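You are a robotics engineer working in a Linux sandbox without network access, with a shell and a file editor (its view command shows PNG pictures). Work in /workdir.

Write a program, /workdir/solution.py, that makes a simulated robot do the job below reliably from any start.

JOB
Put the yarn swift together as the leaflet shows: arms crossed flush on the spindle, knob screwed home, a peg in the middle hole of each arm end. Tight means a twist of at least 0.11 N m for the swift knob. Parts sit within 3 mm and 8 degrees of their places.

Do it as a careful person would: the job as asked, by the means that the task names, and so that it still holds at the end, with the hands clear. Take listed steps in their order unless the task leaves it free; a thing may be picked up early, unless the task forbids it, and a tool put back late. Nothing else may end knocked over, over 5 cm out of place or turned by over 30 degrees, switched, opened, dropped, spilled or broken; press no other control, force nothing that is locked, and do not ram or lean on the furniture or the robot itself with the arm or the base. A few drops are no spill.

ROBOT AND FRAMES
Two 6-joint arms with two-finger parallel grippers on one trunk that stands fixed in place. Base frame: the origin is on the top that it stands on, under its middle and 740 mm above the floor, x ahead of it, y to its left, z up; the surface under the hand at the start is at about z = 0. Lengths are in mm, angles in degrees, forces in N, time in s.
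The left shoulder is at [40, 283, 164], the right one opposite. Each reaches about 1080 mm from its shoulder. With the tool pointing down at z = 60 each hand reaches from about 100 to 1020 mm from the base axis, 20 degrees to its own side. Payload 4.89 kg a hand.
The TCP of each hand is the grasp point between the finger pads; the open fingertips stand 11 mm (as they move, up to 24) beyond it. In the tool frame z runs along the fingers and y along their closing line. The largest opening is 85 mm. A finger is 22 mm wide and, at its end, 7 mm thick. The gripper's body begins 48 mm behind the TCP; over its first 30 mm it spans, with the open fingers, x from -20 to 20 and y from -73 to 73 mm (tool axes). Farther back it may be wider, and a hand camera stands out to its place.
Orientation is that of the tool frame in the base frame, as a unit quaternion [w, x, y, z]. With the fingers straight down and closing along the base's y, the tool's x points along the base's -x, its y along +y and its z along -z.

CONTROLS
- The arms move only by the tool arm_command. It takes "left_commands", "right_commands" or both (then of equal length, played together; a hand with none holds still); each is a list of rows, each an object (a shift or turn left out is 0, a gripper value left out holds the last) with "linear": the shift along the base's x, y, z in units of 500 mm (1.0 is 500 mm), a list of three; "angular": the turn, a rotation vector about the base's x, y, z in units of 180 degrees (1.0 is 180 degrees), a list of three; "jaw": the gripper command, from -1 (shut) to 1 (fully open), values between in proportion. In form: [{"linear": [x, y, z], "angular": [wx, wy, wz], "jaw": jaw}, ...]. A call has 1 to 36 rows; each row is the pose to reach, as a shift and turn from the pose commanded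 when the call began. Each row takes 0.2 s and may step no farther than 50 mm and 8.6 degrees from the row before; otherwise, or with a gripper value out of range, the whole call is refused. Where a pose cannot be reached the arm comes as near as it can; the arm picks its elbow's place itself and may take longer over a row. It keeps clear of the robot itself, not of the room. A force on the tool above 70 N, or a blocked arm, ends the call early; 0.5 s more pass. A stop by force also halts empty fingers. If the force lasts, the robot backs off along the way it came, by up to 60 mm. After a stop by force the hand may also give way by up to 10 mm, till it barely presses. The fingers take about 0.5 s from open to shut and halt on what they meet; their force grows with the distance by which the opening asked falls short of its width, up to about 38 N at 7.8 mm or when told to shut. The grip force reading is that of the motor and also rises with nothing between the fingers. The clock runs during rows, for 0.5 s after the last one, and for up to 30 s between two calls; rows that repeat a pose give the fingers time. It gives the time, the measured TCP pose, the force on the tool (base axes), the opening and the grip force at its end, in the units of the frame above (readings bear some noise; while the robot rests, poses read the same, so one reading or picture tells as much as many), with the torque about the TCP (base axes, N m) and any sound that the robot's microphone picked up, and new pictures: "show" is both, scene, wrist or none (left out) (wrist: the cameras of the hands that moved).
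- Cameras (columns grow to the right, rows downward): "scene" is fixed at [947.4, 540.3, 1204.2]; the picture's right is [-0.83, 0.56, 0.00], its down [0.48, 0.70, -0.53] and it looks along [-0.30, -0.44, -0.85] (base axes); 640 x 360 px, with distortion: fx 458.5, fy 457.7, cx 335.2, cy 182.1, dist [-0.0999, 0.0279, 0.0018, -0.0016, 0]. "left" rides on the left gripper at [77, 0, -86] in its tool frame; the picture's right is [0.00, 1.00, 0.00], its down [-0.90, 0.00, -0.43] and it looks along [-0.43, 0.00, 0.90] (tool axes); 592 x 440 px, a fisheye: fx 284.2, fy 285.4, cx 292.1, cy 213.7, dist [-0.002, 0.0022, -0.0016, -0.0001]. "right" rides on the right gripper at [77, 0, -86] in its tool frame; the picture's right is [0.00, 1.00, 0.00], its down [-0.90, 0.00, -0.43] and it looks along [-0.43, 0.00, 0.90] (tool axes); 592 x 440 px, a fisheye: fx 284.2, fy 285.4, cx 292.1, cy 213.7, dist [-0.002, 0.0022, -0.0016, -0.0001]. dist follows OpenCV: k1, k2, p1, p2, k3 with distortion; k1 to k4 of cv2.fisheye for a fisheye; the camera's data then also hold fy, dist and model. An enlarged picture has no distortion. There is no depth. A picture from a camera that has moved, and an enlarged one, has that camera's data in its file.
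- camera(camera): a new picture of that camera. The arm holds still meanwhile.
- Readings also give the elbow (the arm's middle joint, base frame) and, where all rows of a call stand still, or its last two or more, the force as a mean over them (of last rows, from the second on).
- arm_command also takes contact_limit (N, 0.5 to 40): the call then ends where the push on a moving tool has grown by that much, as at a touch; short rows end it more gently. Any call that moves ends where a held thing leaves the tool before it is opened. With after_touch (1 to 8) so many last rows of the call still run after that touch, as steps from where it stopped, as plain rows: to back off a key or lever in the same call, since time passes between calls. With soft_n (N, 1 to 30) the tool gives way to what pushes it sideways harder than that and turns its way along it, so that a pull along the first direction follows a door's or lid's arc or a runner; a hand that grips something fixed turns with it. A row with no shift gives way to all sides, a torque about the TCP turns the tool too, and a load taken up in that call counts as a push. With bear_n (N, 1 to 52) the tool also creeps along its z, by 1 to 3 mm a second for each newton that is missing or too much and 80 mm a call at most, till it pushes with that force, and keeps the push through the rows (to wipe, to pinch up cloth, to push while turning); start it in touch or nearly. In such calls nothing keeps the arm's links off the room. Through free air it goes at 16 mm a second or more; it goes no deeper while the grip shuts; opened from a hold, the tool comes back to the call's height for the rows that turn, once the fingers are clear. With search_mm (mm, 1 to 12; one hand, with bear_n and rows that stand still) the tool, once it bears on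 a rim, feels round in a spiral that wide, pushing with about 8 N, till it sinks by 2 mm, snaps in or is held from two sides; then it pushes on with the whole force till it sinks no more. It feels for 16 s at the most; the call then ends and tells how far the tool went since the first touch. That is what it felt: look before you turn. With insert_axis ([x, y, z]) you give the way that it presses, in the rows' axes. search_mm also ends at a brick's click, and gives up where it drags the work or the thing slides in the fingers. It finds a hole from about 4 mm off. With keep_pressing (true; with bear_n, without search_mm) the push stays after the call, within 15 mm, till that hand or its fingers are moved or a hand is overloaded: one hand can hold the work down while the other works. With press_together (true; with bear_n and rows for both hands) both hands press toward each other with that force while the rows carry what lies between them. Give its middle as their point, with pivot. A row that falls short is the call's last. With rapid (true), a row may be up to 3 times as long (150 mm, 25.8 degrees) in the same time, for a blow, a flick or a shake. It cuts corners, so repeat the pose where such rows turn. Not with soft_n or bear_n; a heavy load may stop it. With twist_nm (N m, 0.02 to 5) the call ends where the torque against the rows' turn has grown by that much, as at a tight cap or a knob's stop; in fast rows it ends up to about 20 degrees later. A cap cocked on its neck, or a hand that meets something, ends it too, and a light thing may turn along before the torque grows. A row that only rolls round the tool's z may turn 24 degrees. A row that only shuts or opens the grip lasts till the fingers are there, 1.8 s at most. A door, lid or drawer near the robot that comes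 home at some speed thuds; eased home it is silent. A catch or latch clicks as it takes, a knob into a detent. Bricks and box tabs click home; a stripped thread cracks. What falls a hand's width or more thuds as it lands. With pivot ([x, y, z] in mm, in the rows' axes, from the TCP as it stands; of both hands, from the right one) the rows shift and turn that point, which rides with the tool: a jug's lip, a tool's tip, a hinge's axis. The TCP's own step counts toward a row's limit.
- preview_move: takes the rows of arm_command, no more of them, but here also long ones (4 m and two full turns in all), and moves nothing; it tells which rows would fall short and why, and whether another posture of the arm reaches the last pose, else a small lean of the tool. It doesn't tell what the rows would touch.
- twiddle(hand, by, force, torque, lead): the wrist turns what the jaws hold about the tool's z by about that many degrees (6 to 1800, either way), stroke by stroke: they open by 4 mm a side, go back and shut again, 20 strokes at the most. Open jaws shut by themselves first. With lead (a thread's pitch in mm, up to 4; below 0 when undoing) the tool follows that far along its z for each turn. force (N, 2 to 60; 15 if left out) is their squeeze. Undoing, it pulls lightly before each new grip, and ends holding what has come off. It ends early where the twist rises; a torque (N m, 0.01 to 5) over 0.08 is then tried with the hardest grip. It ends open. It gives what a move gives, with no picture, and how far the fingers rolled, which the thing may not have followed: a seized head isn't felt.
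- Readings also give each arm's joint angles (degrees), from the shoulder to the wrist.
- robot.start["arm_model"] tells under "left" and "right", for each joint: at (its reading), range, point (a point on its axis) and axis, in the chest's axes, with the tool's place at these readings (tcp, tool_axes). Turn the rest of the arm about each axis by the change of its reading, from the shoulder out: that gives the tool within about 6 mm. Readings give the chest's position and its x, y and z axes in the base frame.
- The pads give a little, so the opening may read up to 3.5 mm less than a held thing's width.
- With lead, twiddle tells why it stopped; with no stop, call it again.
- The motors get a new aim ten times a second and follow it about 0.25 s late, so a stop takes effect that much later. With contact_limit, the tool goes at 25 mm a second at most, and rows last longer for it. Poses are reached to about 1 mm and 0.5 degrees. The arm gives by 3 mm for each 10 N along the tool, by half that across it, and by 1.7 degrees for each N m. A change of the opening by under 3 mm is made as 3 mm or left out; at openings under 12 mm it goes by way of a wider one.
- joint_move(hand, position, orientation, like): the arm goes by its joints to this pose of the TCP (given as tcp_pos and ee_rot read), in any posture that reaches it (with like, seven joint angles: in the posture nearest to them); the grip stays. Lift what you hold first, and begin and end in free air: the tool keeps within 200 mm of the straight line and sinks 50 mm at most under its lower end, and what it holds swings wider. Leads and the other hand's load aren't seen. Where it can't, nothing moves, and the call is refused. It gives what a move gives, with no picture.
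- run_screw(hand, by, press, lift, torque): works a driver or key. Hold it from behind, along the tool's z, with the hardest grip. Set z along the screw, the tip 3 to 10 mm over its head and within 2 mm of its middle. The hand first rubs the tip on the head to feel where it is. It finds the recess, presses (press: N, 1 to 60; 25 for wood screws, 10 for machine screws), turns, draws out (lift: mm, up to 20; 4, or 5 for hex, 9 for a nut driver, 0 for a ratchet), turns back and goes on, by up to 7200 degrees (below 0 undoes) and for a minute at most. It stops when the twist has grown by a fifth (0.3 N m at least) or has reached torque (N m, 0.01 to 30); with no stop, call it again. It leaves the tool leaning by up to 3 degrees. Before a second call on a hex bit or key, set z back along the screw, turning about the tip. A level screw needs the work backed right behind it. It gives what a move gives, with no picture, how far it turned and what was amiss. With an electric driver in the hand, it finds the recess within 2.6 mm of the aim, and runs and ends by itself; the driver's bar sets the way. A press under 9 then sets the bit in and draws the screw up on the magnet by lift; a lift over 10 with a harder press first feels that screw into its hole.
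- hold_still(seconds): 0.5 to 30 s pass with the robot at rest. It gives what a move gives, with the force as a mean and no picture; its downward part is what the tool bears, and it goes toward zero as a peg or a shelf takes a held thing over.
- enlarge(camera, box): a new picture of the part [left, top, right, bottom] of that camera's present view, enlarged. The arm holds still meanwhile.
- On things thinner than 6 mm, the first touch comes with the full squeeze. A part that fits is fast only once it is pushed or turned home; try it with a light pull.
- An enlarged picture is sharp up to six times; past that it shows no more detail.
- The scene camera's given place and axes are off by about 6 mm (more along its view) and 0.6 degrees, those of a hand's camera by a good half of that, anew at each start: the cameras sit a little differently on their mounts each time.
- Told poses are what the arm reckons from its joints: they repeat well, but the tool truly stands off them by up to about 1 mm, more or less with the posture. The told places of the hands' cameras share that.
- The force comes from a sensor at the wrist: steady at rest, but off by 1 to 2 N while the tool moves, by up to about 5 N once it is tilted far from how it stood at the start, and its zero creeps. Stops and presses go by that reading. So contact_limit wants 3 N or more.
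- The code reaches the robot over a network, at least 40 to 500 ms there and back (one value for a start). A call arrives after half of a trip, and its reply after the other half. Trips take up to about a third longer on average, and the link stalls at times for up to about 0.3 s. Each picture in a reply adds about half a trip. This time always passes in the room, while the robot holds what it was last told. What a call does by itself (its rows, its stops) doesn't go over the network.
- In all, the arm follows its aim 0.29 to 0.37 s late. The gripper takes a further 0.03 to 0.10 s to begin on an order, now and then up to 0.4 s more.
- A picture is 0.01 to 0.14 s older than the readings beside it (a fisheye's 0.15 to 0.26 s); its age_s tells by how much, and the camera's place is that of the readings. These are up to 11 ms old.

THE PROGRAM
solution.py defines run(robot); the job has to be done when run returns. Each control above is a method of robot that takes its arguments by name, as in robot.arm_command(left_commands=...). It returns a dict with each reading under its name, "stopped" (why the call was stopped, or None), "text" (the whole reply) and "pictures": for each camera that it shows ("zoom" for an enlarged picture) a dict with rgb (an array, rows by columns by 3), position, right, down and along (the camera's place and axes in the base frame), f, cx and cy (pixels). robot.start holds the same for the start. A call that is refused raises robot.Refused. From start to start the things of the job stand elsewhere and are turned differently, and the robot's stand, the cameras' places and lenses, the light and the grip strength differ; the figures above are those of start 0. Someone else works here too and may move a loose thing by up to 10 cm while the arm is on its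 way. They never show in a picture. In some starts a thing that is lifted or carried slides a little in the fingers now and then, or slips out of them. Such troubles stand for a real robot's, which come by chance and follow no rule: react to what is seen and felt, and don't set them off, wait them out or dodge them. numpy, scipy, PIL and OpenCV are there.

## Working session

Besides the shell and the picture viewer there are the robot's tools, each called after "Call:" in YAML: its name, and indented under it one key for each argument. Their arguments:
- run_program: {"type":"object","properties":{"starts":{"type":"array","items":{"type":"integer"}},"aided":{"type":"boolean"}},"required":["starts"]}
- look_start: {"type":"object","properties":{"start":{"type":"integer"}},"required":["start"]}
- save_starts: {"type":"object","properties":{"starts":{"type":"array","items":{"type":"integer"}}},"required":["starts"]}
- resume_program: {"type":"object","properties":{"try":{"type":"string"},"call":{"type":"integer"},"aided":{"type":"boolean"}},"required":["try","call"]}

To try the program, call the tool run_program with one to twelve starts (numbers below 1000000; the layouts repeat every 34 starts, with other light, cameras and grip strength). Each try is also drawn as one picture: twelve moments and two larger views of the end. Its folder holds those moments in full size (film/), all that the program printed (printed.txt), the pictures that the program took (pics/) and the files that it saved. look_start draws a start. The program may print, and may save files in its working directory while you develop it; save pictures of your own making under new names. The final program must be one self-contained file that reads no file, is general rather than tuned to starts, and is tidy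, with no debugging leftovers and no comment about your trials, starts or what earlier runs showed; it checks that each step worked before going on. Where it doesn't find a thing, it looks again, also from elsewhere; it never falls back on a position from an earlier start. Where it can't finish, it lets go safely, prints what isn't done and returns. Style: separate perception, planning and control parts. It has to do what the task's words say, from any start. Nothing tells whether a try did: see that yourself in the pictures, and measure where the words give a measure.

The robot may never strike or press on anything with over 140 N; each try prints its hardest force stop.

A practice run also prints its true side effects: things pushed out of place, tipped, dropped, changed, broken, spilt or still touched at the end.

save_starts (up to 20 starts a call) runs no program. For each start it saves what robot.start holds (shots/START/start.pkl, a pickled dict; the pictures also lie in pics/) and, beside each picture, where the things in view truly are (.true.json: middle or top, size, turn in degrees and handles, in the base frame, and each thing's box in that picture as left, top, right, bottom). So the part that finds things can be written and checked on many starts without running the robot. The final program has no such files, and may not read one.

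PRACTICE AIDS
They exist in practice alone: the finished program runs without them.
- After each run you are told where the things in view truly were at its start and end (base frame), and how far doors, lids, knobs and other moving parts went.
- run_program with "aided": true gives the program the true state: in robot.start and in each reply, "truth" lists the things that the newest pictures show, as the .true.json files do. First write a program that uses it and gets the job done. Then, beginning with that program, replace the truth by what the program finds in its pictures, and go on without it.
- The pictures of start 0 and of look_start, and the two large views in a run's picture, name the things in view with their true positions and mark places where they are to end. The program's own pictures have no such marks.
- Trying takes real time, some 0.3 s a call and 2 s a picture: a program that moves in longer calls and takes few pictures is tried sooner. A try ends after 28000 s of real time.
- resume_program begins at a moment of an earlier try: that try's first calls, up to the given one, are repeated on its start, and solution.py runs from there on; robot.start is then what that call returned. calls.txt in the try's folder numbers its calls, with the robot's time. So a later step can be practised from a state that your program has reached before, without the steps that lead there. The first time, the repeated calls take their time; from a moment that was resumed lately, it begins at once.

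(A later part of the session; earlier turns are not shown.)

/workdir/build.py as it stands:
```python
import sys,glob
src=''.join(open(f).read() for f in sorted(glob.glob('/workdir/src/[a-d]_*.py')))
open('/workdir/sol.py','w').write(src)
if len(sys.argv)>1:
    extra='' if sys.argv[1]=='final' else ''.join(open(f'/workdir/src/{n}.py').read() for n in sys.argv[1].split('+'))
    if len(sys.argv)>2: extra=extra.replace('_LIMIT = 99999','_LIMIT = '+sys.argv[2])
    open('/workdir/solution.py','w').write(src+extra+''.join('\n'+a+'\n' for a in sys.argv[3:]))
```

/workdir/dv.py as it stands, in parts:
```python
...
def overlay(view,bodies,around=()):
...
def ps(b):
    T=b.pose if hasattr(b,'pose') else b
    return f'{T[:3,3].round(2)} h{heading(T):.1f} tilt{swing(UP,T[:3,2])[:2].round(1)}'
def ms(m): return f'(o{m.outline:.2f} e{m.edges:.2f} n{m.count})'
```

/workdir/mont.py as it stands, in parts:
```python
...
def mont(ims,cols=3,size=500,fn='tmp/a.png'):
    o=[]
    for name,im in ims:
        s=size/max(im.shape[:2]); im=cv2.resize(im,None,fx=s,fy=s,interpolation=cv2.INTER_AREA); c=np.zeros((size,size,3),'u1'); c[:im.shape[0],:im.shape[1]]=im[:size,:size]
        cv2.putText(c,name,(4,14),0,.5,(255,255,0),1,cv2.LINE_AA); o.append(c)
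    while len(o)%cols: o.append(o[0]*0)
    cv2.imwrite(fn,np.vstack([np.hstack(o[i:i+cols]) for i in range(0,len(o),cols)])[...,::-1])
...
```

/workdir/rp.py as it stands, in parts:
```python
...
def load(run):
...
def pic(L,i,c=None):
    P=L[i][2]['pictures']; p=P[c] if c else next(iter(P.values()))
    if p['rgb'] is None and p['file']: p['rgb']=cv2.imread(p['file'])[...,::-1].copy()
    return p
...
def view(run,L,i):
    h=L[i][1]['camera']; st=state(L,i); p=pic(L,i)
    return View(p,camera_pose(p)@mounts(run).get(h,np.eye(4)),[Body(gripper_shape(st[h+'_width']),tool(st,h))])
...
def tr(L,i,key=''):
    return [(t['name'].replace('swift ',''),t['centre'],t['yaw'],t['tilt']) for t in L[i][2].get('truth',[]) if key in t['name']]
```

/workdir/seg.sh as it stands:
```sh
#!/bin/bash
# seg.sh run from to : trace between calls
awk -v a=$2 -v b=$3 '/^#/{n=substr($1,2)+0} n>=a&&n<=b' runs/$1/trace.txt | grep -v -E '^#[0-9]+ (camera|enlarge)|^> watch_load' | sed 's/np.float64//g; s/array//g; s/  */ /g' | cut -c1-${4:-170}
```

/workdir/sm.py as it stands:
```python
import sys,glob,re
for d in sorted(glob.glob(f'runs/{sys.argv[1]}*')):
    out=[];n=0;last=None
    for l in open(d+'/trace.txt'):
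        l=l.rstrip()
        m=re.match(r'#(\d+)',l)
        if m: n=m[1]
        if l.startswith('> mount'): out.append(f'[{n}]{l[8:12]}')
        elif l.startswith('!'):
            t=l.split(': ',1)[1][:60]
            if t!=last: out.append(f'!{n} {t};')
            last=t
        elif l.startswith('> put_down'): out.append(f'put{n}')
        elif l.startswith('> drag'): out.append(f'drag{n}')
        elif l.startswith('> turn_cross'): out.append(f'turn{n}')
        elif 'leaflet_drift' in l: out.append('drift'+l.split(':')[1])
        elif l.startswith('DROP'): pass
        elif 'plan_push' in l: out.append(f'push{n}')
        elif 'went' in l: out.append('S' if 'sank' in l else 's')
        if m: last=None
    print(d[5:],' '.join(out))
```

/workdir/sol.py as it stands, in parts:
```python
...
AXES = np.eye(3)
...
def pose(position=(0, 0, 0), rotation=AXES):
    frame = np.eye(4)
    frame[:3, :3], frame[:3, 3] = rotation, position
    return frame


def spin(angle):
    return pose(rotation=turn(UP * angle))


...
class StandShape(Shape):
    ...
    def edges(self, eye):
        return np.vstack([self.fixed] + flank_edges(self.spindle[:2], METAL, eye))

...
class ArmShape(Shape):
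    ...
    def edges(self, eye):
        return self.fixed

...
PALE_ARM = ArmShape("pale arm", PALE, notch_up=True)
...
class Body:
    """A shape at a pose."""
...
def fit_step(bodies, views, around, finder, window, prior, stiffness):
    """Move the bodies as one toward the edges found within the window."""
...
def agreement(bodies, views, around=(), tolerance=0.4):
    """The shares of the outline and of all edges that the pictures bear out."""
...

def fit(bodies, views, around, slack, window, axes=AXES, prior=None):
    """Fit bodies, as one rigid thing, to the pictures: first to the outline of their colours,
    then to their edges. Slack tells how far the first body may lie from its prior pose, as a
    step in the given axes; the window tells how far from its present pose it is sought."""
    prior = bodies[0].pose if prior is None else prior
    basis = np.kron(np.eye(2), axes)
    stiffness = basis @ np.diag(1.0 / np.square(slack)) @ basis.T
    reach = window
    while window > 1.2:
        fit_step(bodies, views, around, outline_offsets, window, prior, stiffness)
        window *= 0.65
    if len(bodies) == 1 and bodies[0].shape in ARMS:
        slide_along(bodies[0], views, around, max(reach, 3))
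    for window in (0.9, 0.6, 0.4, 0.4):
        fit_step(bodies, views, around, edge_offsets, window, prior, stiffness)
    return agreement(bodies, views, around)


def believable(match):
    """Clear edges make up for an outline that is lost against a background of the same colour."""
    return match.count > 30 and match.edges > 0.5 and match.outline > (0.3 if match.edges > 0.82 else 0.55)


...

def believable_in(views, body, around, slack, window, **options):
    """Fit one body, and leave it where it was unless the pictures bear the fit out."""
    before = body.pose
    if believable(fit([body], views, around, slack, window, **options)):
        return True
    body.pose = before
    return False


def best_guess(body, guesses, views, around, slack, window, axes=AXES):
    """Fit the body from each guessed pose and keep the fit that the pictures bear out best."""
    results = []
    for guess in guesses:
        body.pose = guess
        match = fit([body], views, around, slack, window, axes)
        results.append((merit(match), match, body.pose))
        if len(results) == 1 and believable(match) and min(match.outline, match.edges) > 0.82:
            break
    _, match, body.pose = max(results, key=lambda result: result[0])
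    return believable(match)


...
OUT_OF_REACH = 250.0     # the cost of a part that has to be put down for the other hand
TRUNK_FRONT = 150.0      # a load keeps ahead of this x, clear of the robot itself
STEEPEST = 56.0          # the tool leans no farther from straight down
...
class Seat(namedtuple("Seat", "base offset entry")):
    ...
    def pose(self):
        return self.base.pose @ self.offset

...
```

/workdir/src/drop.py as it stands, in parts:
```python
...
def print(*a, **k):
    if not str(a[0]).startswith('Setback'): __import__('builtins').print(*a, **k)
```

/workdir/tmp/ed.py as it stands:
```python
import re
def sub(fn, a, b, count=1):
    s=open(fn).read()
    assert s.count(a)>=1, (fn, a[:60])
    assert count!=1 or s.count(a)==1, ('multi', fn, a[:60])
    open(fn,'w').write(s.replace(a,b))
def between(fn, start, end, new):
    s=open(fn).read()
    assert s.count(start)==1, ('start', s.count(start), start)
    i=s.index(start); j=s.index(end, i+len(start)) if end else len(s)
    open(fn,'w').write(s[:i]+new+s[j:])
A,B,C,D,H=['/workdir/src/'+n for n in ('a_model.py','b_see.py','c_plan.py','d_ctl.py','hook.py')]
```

Call:
run_program:
  starts: [2,26,29]
  aided: true

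```text
start 2: the program ran to its end; ended at 1130 s after 455 calls; force stops 1, the hardest at 78 N; side effects: none; picture: runs/026_start2/film.png
truly, at the start (base frame, mm): swift stand middle [457.0, -5.0, 31.0], turned -25.0 degrees; pale arm middle [486.0, -290.0, 27.0], turned -179.0 degrees; dark arm middle [488.0, -360.0, 27.0], turned -179.0 degrees; swift peg middle [432.0, 215.0, 55.0], turned 91.0 degrees; swift peg middle [430.0, 295.0, 55.0], turned 91.0 degrees; swift peg middle [507.0, 217.0, 55.0], turned 91.0 degrees; swift peg middle [505.0, 297.0, 55.0], turned 91.0 degrees; swift knob middle [578.0, 326.0, 30.0], turned -17.0 degrees; swift peg board middle [506.0, 257.0, 9.0], turned 91.0 degrees; swift arm board middle [487.0, -325.0, 9.0], turned 91.0 degrees; swift leaflet middle [179.0, -32.0, 133.0], turned 85.0 degrees
truly, at the end (base frame, mm): swift stand middle [460.0, -4.0, 31.0], turned -25.0 degrees; pale arm middle [461.0, -4.0, 41.0], turned 155.0 degrees; dark arm middle [487.0, -360.0, 27.0], turned -178.0 degrees; swift peg middle [432.0, 215.0, 55.0], turned 91.0 degrees; swift peg middle [430.0, 295.0, 55.0], turned 91.0 degrees; swift peg middle [507.0, 217.0, 55.0], turned 91.0 degrees; swift peg middle [505.0, 297.0, 55.0], turned 91.0 degrees; swift knob middle [579.0, 315.0, 30.0], turned -24.0 degrees; swift peg board middle [506.0, 257.0, 9.0], turned 91.0 degrees; swift arm board middle [487.0, -325.0, 9.0], turned 91.0 degrees; swift leaflet middle [168.0, -131.0, 133.0], turned 93.0 degrees
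Setback: the pale arm slipped out of the fingers
Setback: the pale arm slipped out of the fingers
Setback: the pale arm slipped out of the fingers
Setback: the pale arm slipped out of the fingers
limit
real 1243s cpu 209s calls 456 ['60.0] the left upper arm leant on something, up to 72 N ches', '90.0] the left upper arm leant on something, up to 13 N ches']

start 26: the program ran to its end; ended at 459 s after 198 calls; force stops 0; side effects: none; picture: runs/026_start26/film.png
truly, at the start (base frame, mm): swift stand middle [465.0, 18.0, 31.0], turned 176.0 degrees; pale arm middle [490.0, -236.0, 27.0], turned 177.0 degrees; dark arm middle [526.0, -304.0, 27.0], turned 2.0 degrees; swift peg middle [414.0, 286.0, 55.0], turned 97.0 degrees; swift peg middle [404.0, 366.0, 55.0], turned 97.0 degrees; swift peg middle [488.0, 296.0, 55.0], turned 97.0 degrees; swift peg middle [478.0, 375.0, 55.0], turned 97.0 degrees; swift knob middle [642.0, 396.0, 12.0], turned -77.0 degrees; swift peg board middle [483.0, 336.0, 9.0], turned 97.0 degrees; swift arm board middle [488.0, -271.0, 9.0], turned 87.0 degrees; swift leaflet middle [190.0, -7.0, 133.0], turned 91.0 degrees
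truly, at the end (base frame, mm): swift stand middle [465.0, 18.0, 31.0], turned 176.0 degrees; pale arm middle [466.0, 18.0, 41.0], turned -4.0 degrees; dark arm middle [526.0, -304.0, 27.0], turned 2.0 degrees; swift peg middle [414.0, 286.0, 55.0], turned 97.0 degrees; swift peg middle [404.0, 366.0, 55.0], turned 97.0 degrees; swift peg middle [488.0, 296.0, 55.0], turned 97.0 degrees; swift peg middle [478.0, 375.0, 55.0], turned 97.0 degrees; swift knob middle [642.0, 396.0, 12.0], turned -77.0 degrees; swift arm board middle [488.0, -271.0, 9.0], turned 87.0 degrees; swift leaflet middle [183.0, -5.0, 133.0], turned 90.0 degrees; swift peg board middle [483.0, 336.0, 9.0], turned 97.0 degrees
Setback: the pale arm slipped out of the fingers
limit
real 538s cpu 112s calls 199 ['0.0] the right upper arm leant on something, up to 32 N ches', '0.0] the right upper arm leant on something, up to 4 N chest']

start 29: the program ran to its end; ended at 760 s after 313 calls; force stops 0; side effects: none; picture: runs/026_start29/film.png
truly, at the start (base frame, mm): swift stand middle [558.0, 6.0, 31.0], turned -100.0 degrees; pale arm middle [505.0, -322.0, 27.0], turned 174.0 degrees; dark arm middle [498.0, -392.0, 27.0], turned 174.0 degrees; swift peg middle [425.0, 197.0, 55.0], turned 99.0 degrees; swift peg middle [413.0, 276.0, 55.0], turned 99.0 degrees; swift peg middle [499.0, 208.0, 55.0], turned 99.0 degrees; swift peg middle [487.0, 287.0, 55.0], turned 99.0 degrees; swift knob middle [615.0, 340.0, 14.0], turned 83.0 degrees; swift peg board middle [493.0, 248.0, 9.0], turned 99.0 degrees; swift arm board middle [501.0, -357.0, 9.0], turned 84.0 degrees
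truly, at the end (base frame, mm): 
Setback: the pale arm is no longer where it was
Setback: the pale arm is no longer where it was
Setback: the pale arm is no longer where it was
Setback: the pale arm is no longer where it was
Setback: the pale arm is no longer where it was
Setback: the pale arm is no longer where it was
Setback: the pale arm is no longer where it was
Setback: the pale arm is no longer where it was
Setback: the pale arm is no longer where it was
Setback: the pale arm is no longer where it was
Setback: the pale arm is no longer where it was
Not done: pale arm, dark arm, knob, peg, peg, peg, peg
real 730s cpu 115s calls 314
```

```bash
cd /workdir && python3 sm.py 026; grep -E "plan_grasp|plan_rest|FLIPPED" runs/026_start29/trace.txt | sed 's/np.float64//g; s/array//g; s/  */ /g' | head -30; grep -n -m3 -B12 "! pick" runs/026_start29/trace.txt | cut -c1-200 | sed 's/  */ /g' | tail -32
```

```text
026_start2 [28]pale put48 [54]pale put76 [82]pale put104 [114]pale put134 !136 the pale arm slipped out of the fingers; [137]pale put155 [161]pale put180 [186]pale put206 [211]pale put231 [235]pale put255 !256 the pale arm slipped out of the fingers; [258]pale put285 [293]pale !314 the pale arm slipped out of the fingers; [316]pale !342 the pale arm slipped out of the fingers; [344]pale put364 [373]pale put393 [403]pale s s S
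026_start26 [28]pale put46 [52]pale put70 [79]pale put97 [102]pale put129 !131 the pale arm slipped out of the fingers; [132]pale put152 [160]pale
026_start29 [28]pale !40 the pale arm is no longer where it was; [41]pale !55 the pale arm is no longer where it was; [56]pale !70 the pale arm is no longer where it was; [71]pale !85 the pale arm is no longer where it was; [86]pale !100 the pale arm is no longer where it was; [101]pale !115 the pale arm is no longer where it was; [116]pale !128 the pale arm is no longer where it was; [129]pale !139 the pale arm is no longer where it was; [140]pale !152 the pale arm is no longer where it was; [153]pale !165 the pale arm is no longer where it was; [166]pale put184 [192]pale put210 [218]pale !230 the pale arm is no longer where it was; [231]pale put251 [256]pale put275 [283]pale put303
 plan_grasp: left [ 400.3 -311.1 46.3] [([-0., 0., 0.]), (174.0)] direct False
 plan_grasp: left [ 400.3 -311.2 46. ] [([-0., 0., 0.]), (174.0)] direct False
 plan_grasp: left [ 400.2 -311.2 45.8] [([ 0., -0., 0.]), (174.0)] direct False
 plan_grasp: left [ 400.4 -311.1 46. ] [([ 0., -0., 0.]), (174.0)] direct False
 plan_grasp: left [ 400.3 -311.3 45.9] [([ 0., -0., 0.]), (174.0)] direct False
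 plan_grasp: left [ 400.5 -311. 46.1] [([-0., 0., 0.]), (174.0)] direct False
 plan_grasp: right [ 609.3 -333.1 45.7] [([ 0., -0., 0.]), (-6.0)] direct False
 plan_grasp: right [ 609.2 -333.3 45.9] [([ 0., -0., 0.]), (-6.0)] direct False
 plan_grasp: left [ 400.3 -311.4 45.7] [([ 0., -0., 0.]), (174.0)] direct False
 plan_grasp: right [ 535.7 -325.6 45.7] [([ 0., 0., -0.]), (-6.0)] direct False
 plan_grasp: right [ 535.6 -325.3 45.8] [([ 0., 0., -0.]), (-6.0)] direct False
 plan_rest: [ 511. -319.4 46.7] [([ 0., -1., 0.]), (0.0)]
 plan_grasp: right [ 539.7 -319.8 45.5] [([-1., -0., 0.]), (0.0)] direct False
 plan_rest: [ 539.9 -319.3 44.8] [([ 0., 1., -0.]), (-0.0)]
 plan_grasp: left [ 374.8 -319.9 45.4] [([-0., -0., 0.]), (180.0)] direct False
 plan_grasp: right [ 540. -320.1 45.7] [([-0., -0., 0.]), (-0.0)] direct False
 plan_rest: [ 523.1 -182.8 25.2] [([ 2., 2., -0.]), (-45.0)]
 plan_grasp: left [ 533.2 -194.1 28. ] [([-0., 0., 0.]), (-45.0)] direct False
 plan_rest: [537.2 373.6 41.2] [([-34., 60., 0.]), (120.0)]
 plan_grasp: left [578.4 274.7 59.7] [([-0., 0., 0.]), (-65.0)] direct False
 plan_rest: [503.4 451.3 31.8] [([-61., -17., 0.]), (14.0)]
69-#39 t96.4 l n9 [400.7, -310.5, 106.6] j6=-130.3 F[-0.23, 0.18, 0.46] T[-0.05, -0.1, 0.0] w43.7 g0.0 
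70-#40 enlarge
71- fit: pale armx1 [ 505.14 -321.53 27.76] h-6.7 t[-0. 0.2] o0.45 e0.28 n207
72:! pick: the pale arm is no longer where it was
--
89-#49 enlarge
90-#50 t122.6 r n7 [528.4, -288.7, 204.7] j6=-0.4 F[-0.14, -0.05, 0.48] T[-0.11, -0.03, 0.02] w85.2 g0.1 
91-#51 enlarge
92- best: pale arm [ 504.4 -322.23 27.4 ] h-6.0 t[-0. -0.1] o0.86 e0.94 n2072
93- best: pale arm [ 504.75 -322.19 27.46] h-6.0 t[-0. 0.] o0.87 e0.88 n953
94- plan_grasp: left [ 400.3 -311.2 46. ] [array([-0., 0., 0.]), np.float64(174.0)] direct False
95-> pick pale arm
96-#52 t129.1 r n17 [329.8, -244.9, 650.3] j6=7.9 F[-0.73, 0.4, 1.08] T[-0.06, -0.04, 0.01] w85.2 g0.0 
97-#53 t134.7 l n23 [385.1, -192.1, 222.9] j6=-95.0 F[-0.2, 0.2, 0.5] T[-0.05, -0.02, -0.01] w43.7 g0.1 
98-#54 t137.3 l n9 [400.4, -311.1, 106.1] j6=-130.6 F[-0.18, 0.01, 0.29] T[-0.03, -0.03, 0.0] w43.7 g0.1 
99-#55 enlarge
100- fit: pale armx1 [ 505.52 -321.63 27.48] h-7.2 t[-0.1 -0. ] o0.46 e0.26 n209
101:! pick: the pale arm is no longer where it was
--
118-#64 enlarge
119-#65 t163.2 r n7 [527.4, -289.1, 205.5] j6=-0.5 F[0.44, -0.09, 0.49] T[-0.07, 0.1, 0.03] w85.2 g0.1 
120-#66 enlarge
121- best: pale arm [ 504.25 -322.25 27.12] h-6.0 t[-0. -0.1] o0.87 e0.94 n2186
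122- best: pale arm [ 504.68 -322.16 27.34] h-6.0 t[ 0.1 -0.1] o0.87 e0.90 n966
123- plan_grasp: left [ 400.2 -311.2 45.8] [array([ 0., -0., 0.]), np.float64(174.0)] direct False
124-> pick pale arm
125-#67 t170.0 r n17 [330.0, -245.4, 649.7] j6=8.6 F[-0.29, 0.53, 0.99] T[-0.04, 0.03, -0.01] w85.2 g0.1 
126-#68 t175.5 l n23 [385.1, -192.8, 222.0] j6=-94.9 F[-0.4, 0.5, 0.3] T[-0.07, -0.05, 0.01] w43.7 g0.1 
127-#69 t178.2 l n9 [399.9, -310.1, 105.8] j6=-130.4 F[-0.49, -0.1, 0.03] T[-0.06, -0.08, 0.0] w43.7 g0.0 
128-#70 enlarge
129- fit: pale armx1 [ 504.41 -321.85 27.32] h-6.9 t[ 0.1 -0.1] o0.42 e0.29 n211
130:! pick: the pale arm is no longer where it was
```

View /workdir/runs/026_start2/film.png

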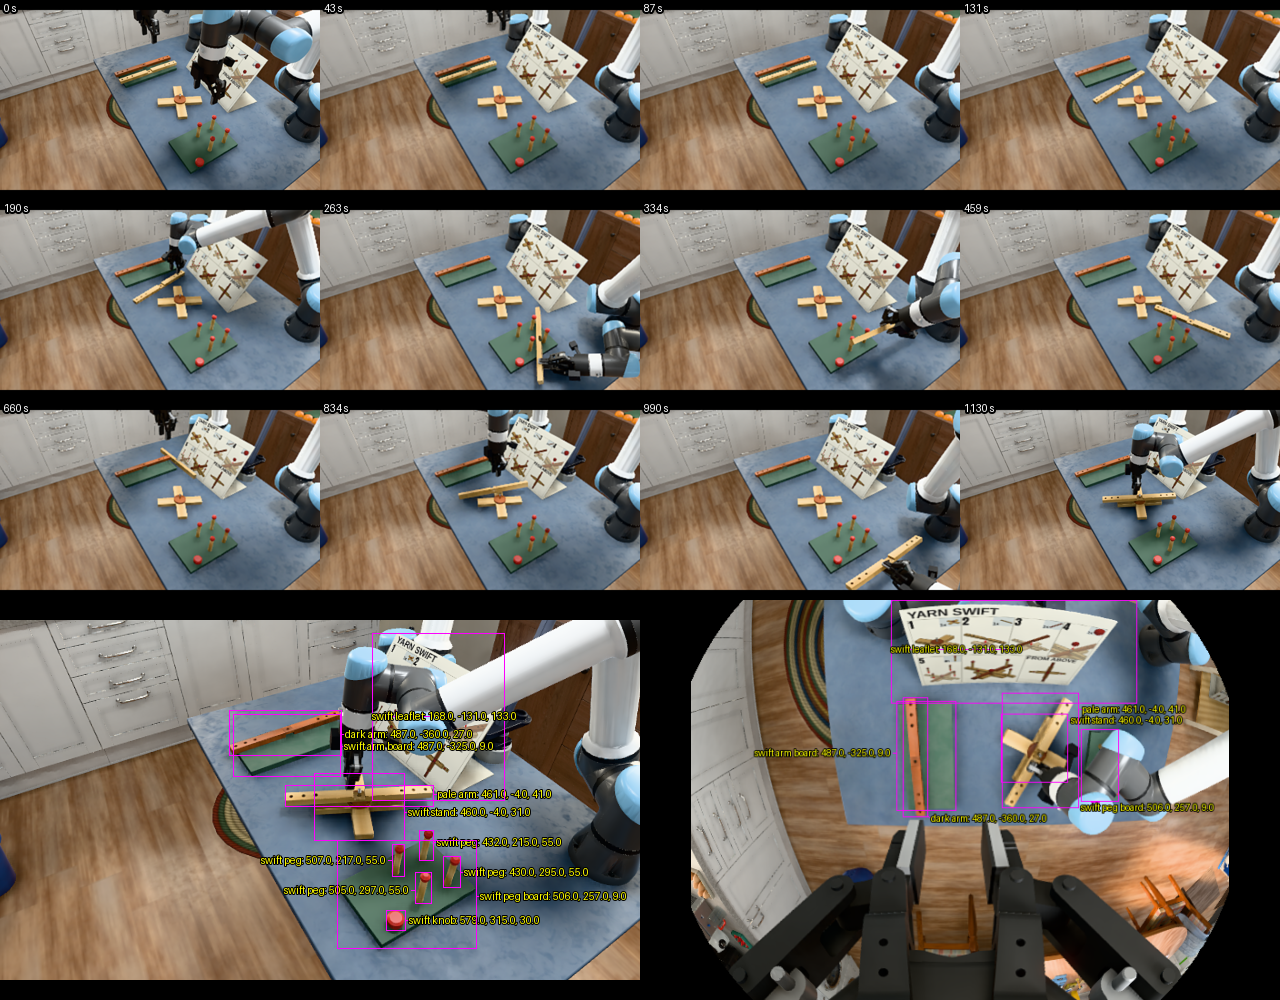

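```bash
cd /workdir && cat rp.py | head -40; python3 - <<'EOF'
import pickle,re
for r in ('026_start2','026_start26'):
    L=pickle.load(open(f'runs/{r}/rec.pkl','rb'))
    for i,(n,k,rep) in enumerate(L):
        if isinstance(rep,dict) and 'leant' in rep.get('text',''):
            t=rep['text']; h='left' if 'left_commands' in k else 'right'
            print(r,i,re.search(r'the \w+ \w+ \w+ leant[^\n]*',t)[0],rep[h+'_tcp_pos'],rep[h+'_joint angles'],rep['stopped'])
EOF
grep -E "survey:" runs/026_start2/trace.txt | grep -o "leaflet.*" | uniq
```

```text
"""offline replay of a recorded run: job = upto(run, N) gives the Job just after call N"""
import glob, pickle, os
from dv import *
def load(run):
    L=pickle.load(open(f'runs/{run}/rec.pkl','rb'))
    files=sorted(glob.glob(f'runs/{run}/pics/*.png'),key=lambda f:int(os.path.basename(f).split('_')[0]))
    k=0; files=[f for f in files if not os.path.basename(f).startswith('000')]
    for i,(n,kw,r) in enumerate(L):
        if isinstance(r,dict) and r.get('pictures'):
            for c,p in r['pictures'].items():
                if i==0:
                    g=glob.glob(f'runs/{run}/pics/000_{c}.png'); p['file']=g[0] if g else None
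                else: p['file']=files[k]; k+=1; assert c in p['file'],(c,p['file'])
    return L
def pic(L,i,c=None):
    P=L[i][2]['pictures']; p=P[c] if c else next(iter(P.values()))
    if p['rgb'] is None and p['file']: p['rgb']=cv2.imread(p['file'])[...,::-1].copy()
    return p
class Stop(BaseException): pass
class Replay:
    replay=True
    class Refused(Exception): pass
    def __init__(s,L,N):
        s.L,s.N,s.i=L,N,0; s.start=L[0][2]
        for c,p in s.start['pictures'].items():
            pic(L,0,c)
            if p['rgb'] is None: p['rgb']=np.zeros((440,592,3),'u1')
    def __getattr__(s,name):
        def call(**k):
            s.i+=1
            if s.i>s.N or s.i>=len(s.L): raise Stop
            n,kw,r=s.L[s.i]
            if n!=name: print('diverged at',s.i,n,name); raise Stop
            if isinstance(r,str): raise s.Refused(r)
            if r.get('pictures'): pic(s.L,s.i)
            return r
        return call
def upto(run,N):
    L=load(run); job=Job(Replay(L,N)); job.L=L
    try: job.perform()
026_start2 135 the left upper arm leant on something, up to 13 N [413.0, 360.8, 178.8] [-31.5, -17.2, 0.0, 130.0, 96.6, 65.4, -16.0] None
026_start2 136 the left upper arm leant on something, up to 72 N [415.2, 403.6, 175.1] [-39.7, -12.5, 0.0, 127.3, 89.8, 64.2, 10.1] stopped in row 10 (left hand): the force on the tool passed its limit at 78 N (the readings are from after the stop); the commanded pose is now the measured one
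026_start2 237 the right upper arm leant on something, up to 11 N [329.6, -245.6, 650.3] [8.2, -7.3, 0.0, 45.9, 38.9, 90.0, 8.3] None
026_start2 256 the right upper arm leant on something, up to 5 N [284.4, -246.3, 107.8] [58.5, 34.7, 0.0, 79.3, 110.6, 84.6, 152.9] stopped in row 5 (left hand): the held thing left the tool; the commanded pose is now the measured one
026_start26 99 the right upper arm leant on something, up to 28 N [263.1, -284.2, 56.2] [-46.9, 3.8, 0.0, 150.5, 87.9, 63.8, 100.5] None
026_start26 131 the right upper arm leant on something, up to 32 N [267.4, -282.9, 230.7] [-46.0, -23.9, 0.0, 134.4, 46.6, 62.8, 104.8] stopped in row 15 (right hand): the arm was blocked (upper arm on something outside); the commanded pose is now the measured one
026_start26 132 the right upper arm leant on something, up to 4 N [267.7, -282.9, 230.5] [-45.9, -23.9, 0.0, 134.4, 46.7, 62.8, 104.8] None
leaflet [264 -44   0]
leaflet [268 -48   0]
leaflet [272 -44   0]
leaflet [272 -36   0]
leaflet [272 -40   0]
leaflet [ 252 -140    0]
leaflet [ 260 -124    0]
leaflet [ 260 -128    0]
leaflet [ 264 -132    0]
```

```bash
cd /workdir && ls runs/026_start29/pics | head -30; cat mont.py; cat dv.py | head -30
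```

```text
000_left.json
000_left.png
000_right.json
000_right.png
000_scene.json
000_scene.png
004_left.json
004_left.png
006_left.json
006_left.png
009_zoom.json
009_zoom.png
011_zoom.json
011_zoom.png
015_zoom.json
015_zoom.png
018_zoom.json
018_zoom.png
022_right.json
022_right.png
025_right.json
025_right.png
028_zoom.json
028_zoom.png
030_zoom.json
030_zoom.png
034_zoom.json
034_zoom.png
037_zoom.json
037_zoom.png
import pickle,sys,numpy as np,cv2
def mont(ims,cols=3,size=500,fn='tmp/a.png'):
    o=[]
    for name,im in ims:
        s=size/max(im.shape[:2]); im=cv2.resize(im,None,fx=s,fy=s,interpolation=cv2.INTER_AREA); c=np.zeros((size,size,3),'u1'); c[:im.shape[0],:im.shape[1]]=im[:size,:size]
        cv2.putText(c,name,(4,14),0,.5,(255,255,0),1,cv2.LINE_AA); o.append(c)
    while len(o)%cols: o.append(o[0]*0)
    cv2.imwrite(fn,np.vstack([np.hstack(o[i:i+cols]) for i in range(0,len(o),cols)])[...,::-1])
if __name__=='__main__':
    L={l[0]:l for l in pickle.load(open(sys.argv[1]+'/log.pkl','rb'))}
    mont([(n,L[n][3]['rgb']) for n in sys.argv[2:]])
import os; os.system('python3 /workdir/build.py')
import pickle, time, json, sys, numpy as np, cv2
import sol as S
from sol import *
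from mont import mont
np.set_printoptions(precision=2,suppress=True,linewidth=170)
def log(r): return {l[0]:l for l in pickle.load(open(f'runs/{r}/log.pkl','rb'))}
def tool(st,h):
    q=st[h+'_ee_rot']; return pose(st[h+'_tcp_pos'],Rotation.from_quat([*q[1:],q[0]]).as_matrix())
def mkview(l,mount=np.eye(4)):
    _,h,st,p=l
    return View(p,camera_pose(p)@mount,[Body(gripper_shape(st[h+'_width']),tool(st,h))])
def overlay(view,bodies,around=()):
    im=view.picture['rgb'].copy(); k=1 if not view.fisheye else 2
    if k>1: im=cv2.resize(im,None,fx=k,fy=k)
    s=sight(bodies,view,around)
    if len(s.points):
        f=edge_offsets(view,s,.4)[1]
        for u,o,g in zip(s.pixels,s.outline,f):
            u=(u+.5)*k-.5
            cv2.circle(im,(int(u[0]*16),int(u[1]*16)),22,((0,255,0) if o else (0,255,255)) if g else (255,0,255),-1,cv2.LINE_AA,4)
    return im
def ps(b):
    T=b.pose if hasattr(b,'pose') else b
    return f'{T[:3,3].round(2)} h{heading(T):.1f} tilt{swing(UP,T[:3,2])[:2].round(1)}'
def ms(m): return f'(o{m.outline:.2f} e{m.edges:.2f} n{m.count})'
```

```bash
cd /workdir && sed -n 40,70p rp.py; ./seg.sh 026_start2 133 136 220; ./seg.sh 026_start2 253 257 200; ./seg.sh 026_start26 127 131 220; python3 - <<'EOF'
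from rp import *
L=load('026_start29'); L2=load('026_start2')
ims=[('29 #40',pic(L,40)['rgb']),('29 #230',pic(L,230)['rgb'])]
for i in (133,134,254,255):
    if L2[i][0] in('camera','enlarge'): ims.append((f'2 #{i}',pic(L2,i)['rgb']))
mont(ims,3,420)
EOF
```

```text
    try: job.perform()
    except Stop: pass
    return job
def state(L,i):
    while 'left_tcp_pos' not in L[i][2]: i-=1
    return L[i][2]
def mounts(run):
    out=[]
    for l in open(f'runs/{run}/trace.txt'):
        if 'mount_correction' in l and 'None' not in l:
            v=np.array(l[l.index('[')+1:l.index(']')].split(),float); out.append(pose(v[:3],turn(v[3:])))
    return dict(zip(('left','right'),out))
def view(run,L,i):
    h=L[i][1]['camera']; st=state(L,i); p=pic(L,i)
    return View(p,camera_pose(p)@mounts(run).get(h,np.eye(4)),[Body(gripper_shape(st[h+'_width']),tool(st,h))])
def show(L,idx,cols=3,size=420): mont([(str(i),pic(L,i)['rgb']) for i in idx],cols,size)
def tr(L,i,key=''):
    return [(t['name'].replace('swift ',''),t['centre'],t['yaw'],t['tilt']) for t in L[i][2].get('truth',[]) if key in t['name']]
 fit: pale armx1 [443.18 296.03 55.18] h55.9 t[-49.7 -73.5] o0.84 e0.69 n295
 watch_load: [-41.85 0.22 -27.49] h179.8 t[89.6 -0.2]
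> put_down 
 plan_rest: [398.3 464.6 31.6] [([-63., 0., 0.]), (-180.0)]
#135 t333.7 l n27 [413.0, 360.8, 178.8] j6=-16.0 F[9.8, 5.2, -1.5] T[0.58, -1.0, -1.06] w28.8 g31.8 ['the left upper arm leant on something, up to 13 N']
#136 t336.4 l n23 [415.2, 403.6, 175.1] j6=10.1 F[-0.2, -0.1, 2.2] T[0.25, -0.04, 0.11] w0.0 g25.6 ['the left upper arm leant on something, up to 72 N', 'heard: thud', 'stopped in row 10 (left hand): the force on the too
! put_down: the pale arm slipped out of the fingers
! mount: the pale arm slipped out of the fingers
> free_hand 
#253 t635.6 l n7 [280.3, -286.9, 64.3] j6=157.4 F[-0.55, 0.29, -1.3] T[-0.01, -0.09, -0.01] w17.9 g32.0 
 fit: pale armx1 [ 282.58 -318.18 37.07] h-84.7 t[ 8.3 -89.3] o0.93 e0.75 n266
 watch_load: [-31.44 0.41 -27.13] h-179.9 t[-90. -0.2]
> put_down 
 plan_rest: [324.4 131.3 31.7] [([ 0., 63., -0.]), (90.0)]
#256 t643.8 l n26 [284.4, -246.3, 107.8] j6=152.9 F[-0.2, 0.2, 0.1] T[-0.01, -0.03, -0.03] w0.0 g25.6 ['the right upper arm leant on something, up to 5 N', 'stopped in row 5 (left hand): the held thin
! put_down: the pale arm slipped out of the fingers
! mount: the pale arm slipped out of the fingers
> free_hand 
#257 t645.5 l n3 [284.5, -246.0, 108.1] j6=152.9 F[-0.16, 0.1, -0.11] T[0.02, -0.05, -0.03] w10.9 g0.1 
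#127 t291.0 r n7 [434.5, -152.3, 68.4] j6=-10.7 F[-0.06, -0.03, -1.53] T[0.1, -0.09, -0.02] w27.9 g37.2 
 fit: pale armx1 [ 344.11 -205.1 49.52] h29.7 t[159.3 80.1] o0.96 e0.80 n218
 watch_load: [-104.87 -0.07 -17.82] h-0.4 t[ 85. -157.8]
> put_down 
 plan_rest: [ 262.9 -282.9 41.5] [([64., 17., -0.]), (-165.0)]
#130 t306.0 r n34 [350.2, -248.7, 317.0] j6=78.5 F[-0.8, -0.3, -0.8] T[-0.06, -0.04, -0.06] w27.9 g36.6 
#131 t309.6 r n22 [267.4, -282.9, 230.7] j6=104.8 F[2.6, -1.6, 0.9] T[0.07, -0.16, -0.34] w0.0 g26.5 ['the right upper arm leant on something, up to 32 N', 'stopped in row 15 (right hand): the arm was blocked (upper arm 
! put_down: the pale arm slipped out of the fingers
! mount: the pale arm slipped out of the fingers
> free_hand 
```

View /workdir/tmp/a.png

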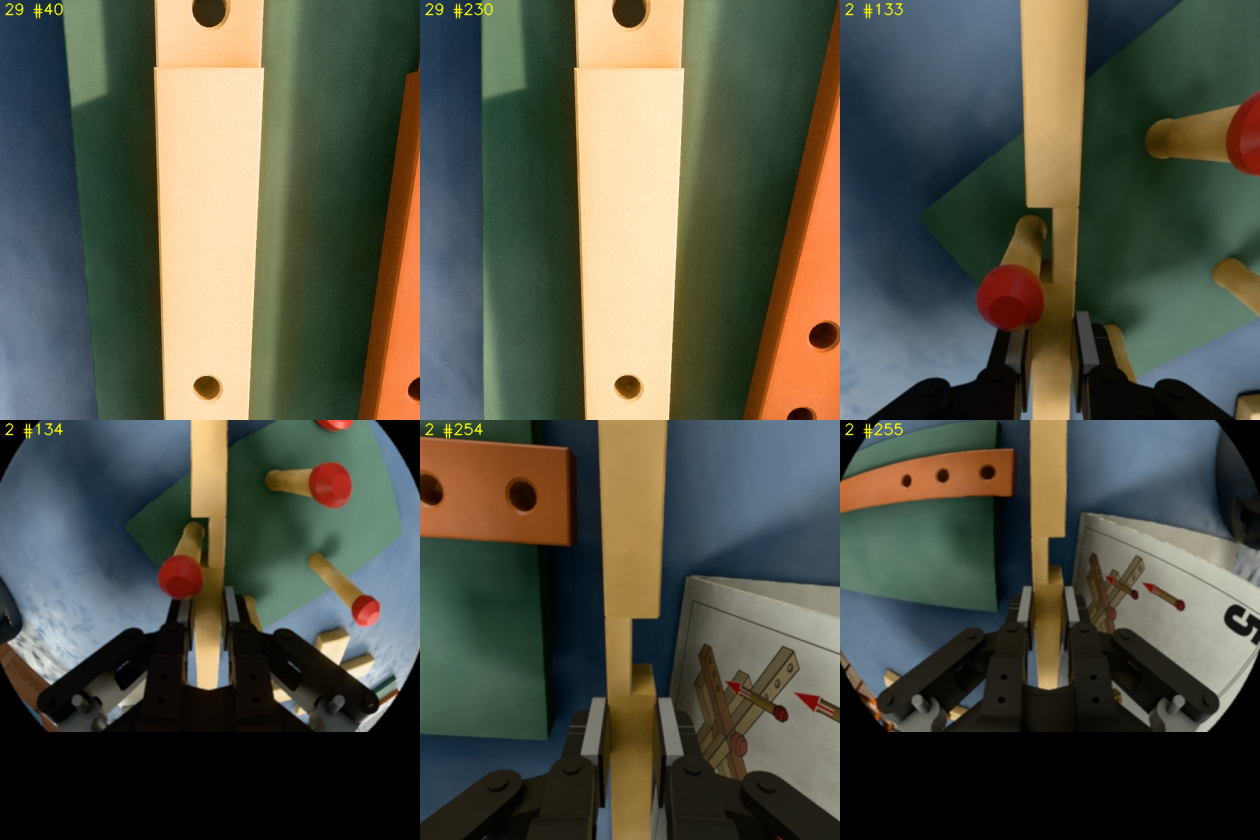

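```bash
cd /workdir; grep mount_corr runs/026_start29/trace.txt; python3 - <<'EOF'
from rp import *
run='026_start29'; L=load(run)
v=view(run,L,40); print(tr(L,40,'pale'))
b=Body(PALE_ARM,pose((504.6,-322.2,27.3))@spin(-6.0)); b0=Body(PALE_ARM,b.pose)
print(ms(agreement([b],[v])))
i0=overlay(v,[b]); m=fit([b],[v],[],(10,10,.8,1.5,1.5,4),10); print(ps(b),ms(m))
i1=overlay(v,[b])
w=(v.warm*255).astype('u1')
mont([('prior',i0),('fit',i1),('warm',w)],3,480)
im=v.picture['rgb']; H,W=im.shape[:2]; hsv=cv2.cvtColor(im.astype('f4')/255,cv2.COLOR_RGB2HSV)
for x in (.3,.36,.4,.5,.58,.63,.66,.7,.75): print(x,im[H//2,int(W*x)],hsv[H//2,int(W*x)])
EOF
```

```text
  mount_correction: [-1.6   2.92 -5.89  0.08 -0.01 -0.21] spread 0.14
  mount_correction: [-5.74  1.02  5.72 -0.39  0.1   0.06] spread 0.14
[('pale arm', [505.0, -322.0, 27.0], 174.0, 0)]
(o0.47 e0.73 n213)
[ 505.23 -321.48   27.28] h-6.2 tilt[-0.  -0.2] (o0.44 e0.36 n207)
0.3 [30 53 34] [130.43   0.43   0.21]
0.36 [36 39 15] [67.5   0.62  0.15]
0.4 [253 211 160] [32.9   0.37  0.99]
0.5 [251 222 179] [35.83  0.29  0.98]
0.58 [255 229 189] [36.36  0.26  1.  ]
0.63 [131 130  88] [58.6   0.33  0.51]
0.66 [130 137  96] [70.24  0.3   0.54]
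0.7 [76 82 51] [71.61  0.38  0.32]
0.75 [49 65 42] [101.74   0.35   0.25]
```

View /workdir/tmp/a.png

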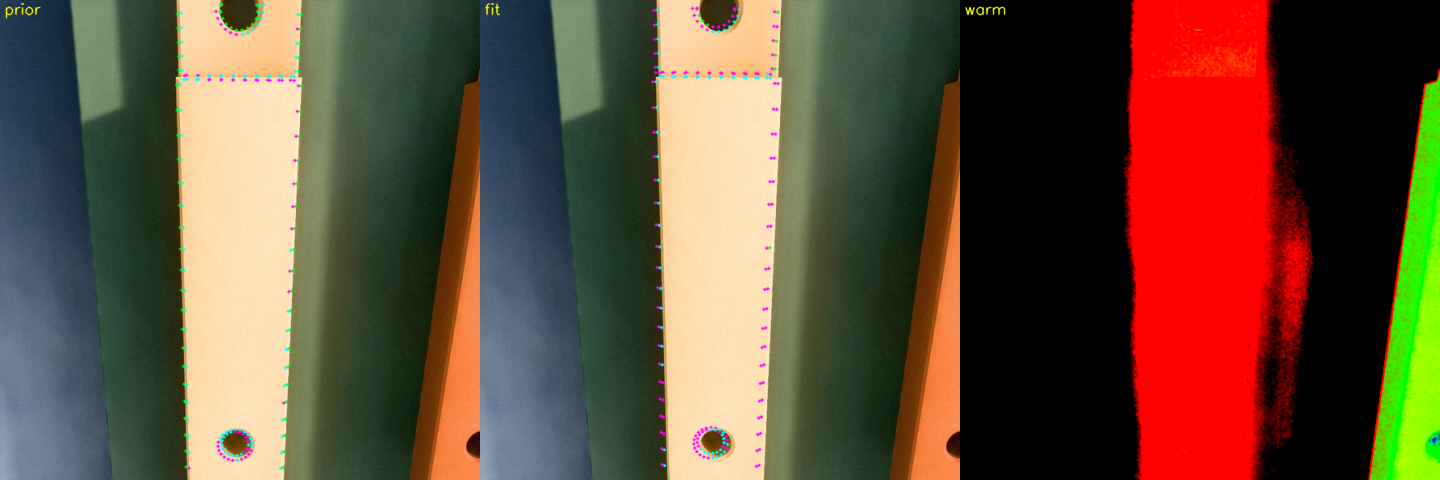

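```bash
cd /workdir && cat > tmp/e41.py <<'EOF'
from ed import *
sub(B,'''def fit(bodies, views, around, slack, window, axes=AXES, prior=None):
    """Fit bodies, as one rigid thing, to the pictures: first to the outline of their colours,
    then to their edges.''','''def fit(bodies, views, around, slack, window, axes=AXES, prior=None, coarse=outline_offsets):
    """Fit bodies, as one rigid thing, to the pictures: coarsely to the outline of their colours,
    then to their edges.''')
sub(B,'fit_step(bodies, views, around, outline_offsets, window, prior, stiffness)','fit_step(bodies, views, around, coarse, window, prior, stiffness)')
between(B,'def believable_in(','def best_guess(','''def believable_in(views, body, around, slack, window, **options):
    """Fit one body, and leave it where it was unless the pictures bear the fit out. A sunlit part
    tints what lies next to it, so where its colour misleads, the edges alone are tried."""
    before = body.pose
    for coarse, reach in ((outline_offsets, window), (edge_offsets, 3.0)):
        if believable(fit([body], views, around, slack, reach, coarse=coarse, **options)):
            return True
        body.pose = before
    return False


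''')
sub(C,'TRUNK_FRONT = 150.0      # a load keeps ahead of this x, clear of the robot itself','TRUNK_FRONT = 245.0      # a load keeps ahead of this x, clear of the robot\'s shoulders')
EOF
cd tmp && python3 e41.py && cd .. && python3 - <<'EOF'
from rp import *
run='026_start29'; L=load(run)
rng=np.random.default_rng(0)
for i in (40,55,70,85,128,139,165,230):
    v=view(run,L,i); t=tr(L,i,'pale')[0]; out=[]
    for k in range(5):
        b=Body(PALE_ARM,pose(np.array(t[1])+rng.normal(0,[1,1,.3]))@spin(t[2]+rng.normal(0,.3)))
        ok=believable_in([v],b,[],(10,10,.8,1.5,1.5,4),10); m=agreement([b],[v]); out.append(f'{ok:d}{ms(m)[:12]}')
    print(i,*out,ps(b))
EOF
```

```text
40 0(o0.49 e0.68 0(o0.49 e0.68 0(o0.27 e0.52 0(o0.38 e0.45 0(o0.43 e0.69 [ 504.46 -322.32   27.12] h174.3 tilt[0. 0.]
55 0(o0.37 e0.25 0(o0.49 e0.43 0(o0.45 e0.58 0(o0.45 e0.46 0(o0.37 e0.67 [ 504.35 -322.13   27.24] h174.4 tilt[0. 0.]
70 0(o0.37 e0.13 0(o0.46 e0.69 0(o0.42 e0.10 0(o0.39 e0.36 0(o0.39 e0.26 [ 505.43 -321.3    26.64] h173.8 tilt[0. 0.]
85 0(o0.40 e0.71 0(o0.40 e0.72 0(o0.30 e0.18 0(o0.51 e0.49 0(o0.37 e0.47 [ 504.34 -321.06   27.01] h174.6 tilt[0. 0.]
128 0(o0.75 e0.45 0(o0.52 e0.39 0(o0.46 e0.15 0(o0.76 e0.47 0(o0.75 e0.44 [ 505.16 -322.59   26.6 ] h173.6 tilt[0. 0.]
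139 0(o0.47 e0.60 0(o0.74 e0.32 0(o0.63 e0.43 0(o0.69 e0.56 0(o0.48 e0.35 [ 506.42 -321.27   27.25] h174.3 tilt[0. 0.]
165 1(o0.61 e0.73 1(o0.60 e0.73 1(o0.60 e0.72 1(o0.61 e0.73 1(o0.60 e0.73 [ 505.56 -321.99   26.47] h173.9 tilt[-0.1 -0.1]
230 0(o0.42 e0.47 0(o0.43 e0.74 0(o0.36 e0.19 0(o0.41 e0.60 0(o0.43 e0.46 [ 480.3  -320.11   26.64] h179.3 tilt[0. 0.]
```

```bash
cd /workdir && python3 - <<'EOF'
from rp import *
run='026_start29'; L=load(run)
rng=np.random.default_rng(0); ims=[]
for i in (40,70,128,139,230):
    v=view(run,L,i); t=tr(L,i,'pale')[0]; out=[]
    for k in range(4):
        b=Body(PALE_ARM,pose(np.array(t[1])+rng.normal(0,[1,1,.3]))@spin(t[2]+rng.normal(0,.3)))
        m=fit([b],[v],[],(10,10,.8,1.5,1.5,4),3,coarse=edge_offsets); out.append(ms(m))
    print(i,*out,ps(b), v.grain)
    ims.append((str(i),overlay(v,[b])))
mont(ims[:3],3,500)
EOF
```

```text
40 (o0.46 e0.67 n211) (o0.48 e0.71 n211) (o0.45 e0.66 n211) (o0.46 e0.70 n211) [ 505.16 -322.06   26.74] h174.2 tilt[-0.1  0.3] 0.1820218451321125
70 (o0.46 e0.69 n212) (o0.46 e0.68 n212) (o0.45 e0.70 n207) (o0.46 e0.68 n212) [ 505.01 -322.41   26.91] h174.2 tilt[-0.   0.7] 0.18572330474853516
128 (o0.51 e0.71 n214) (o0.51 e0.71 n214) (o0.51 e0.71 n214) (o0.53 e0.71 n214) [ 505.64 -321.66   27.5 ] h174.0 tilt[-0.  -0.1] 0.16157211363315582
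139 (o0.52 e0.71 n217) (o0.52 e0.72 n218) (o0.52 e0.72 n218) (o0.51 e0.73 n217) [ 505.61 -321.65   27.51] h174.1 tilt[-0.  0.] 0.16359038650989532
230 (o0.40 e0.71 n211) (o0.40 e0.70 n211) (o0.44 e0.73 n212) (o0.44 e0.74 n212) [ 480.27 -320.16   27.2 ] h-179.9 tilt[-0.1  0.7] 0.17759601026773453
```

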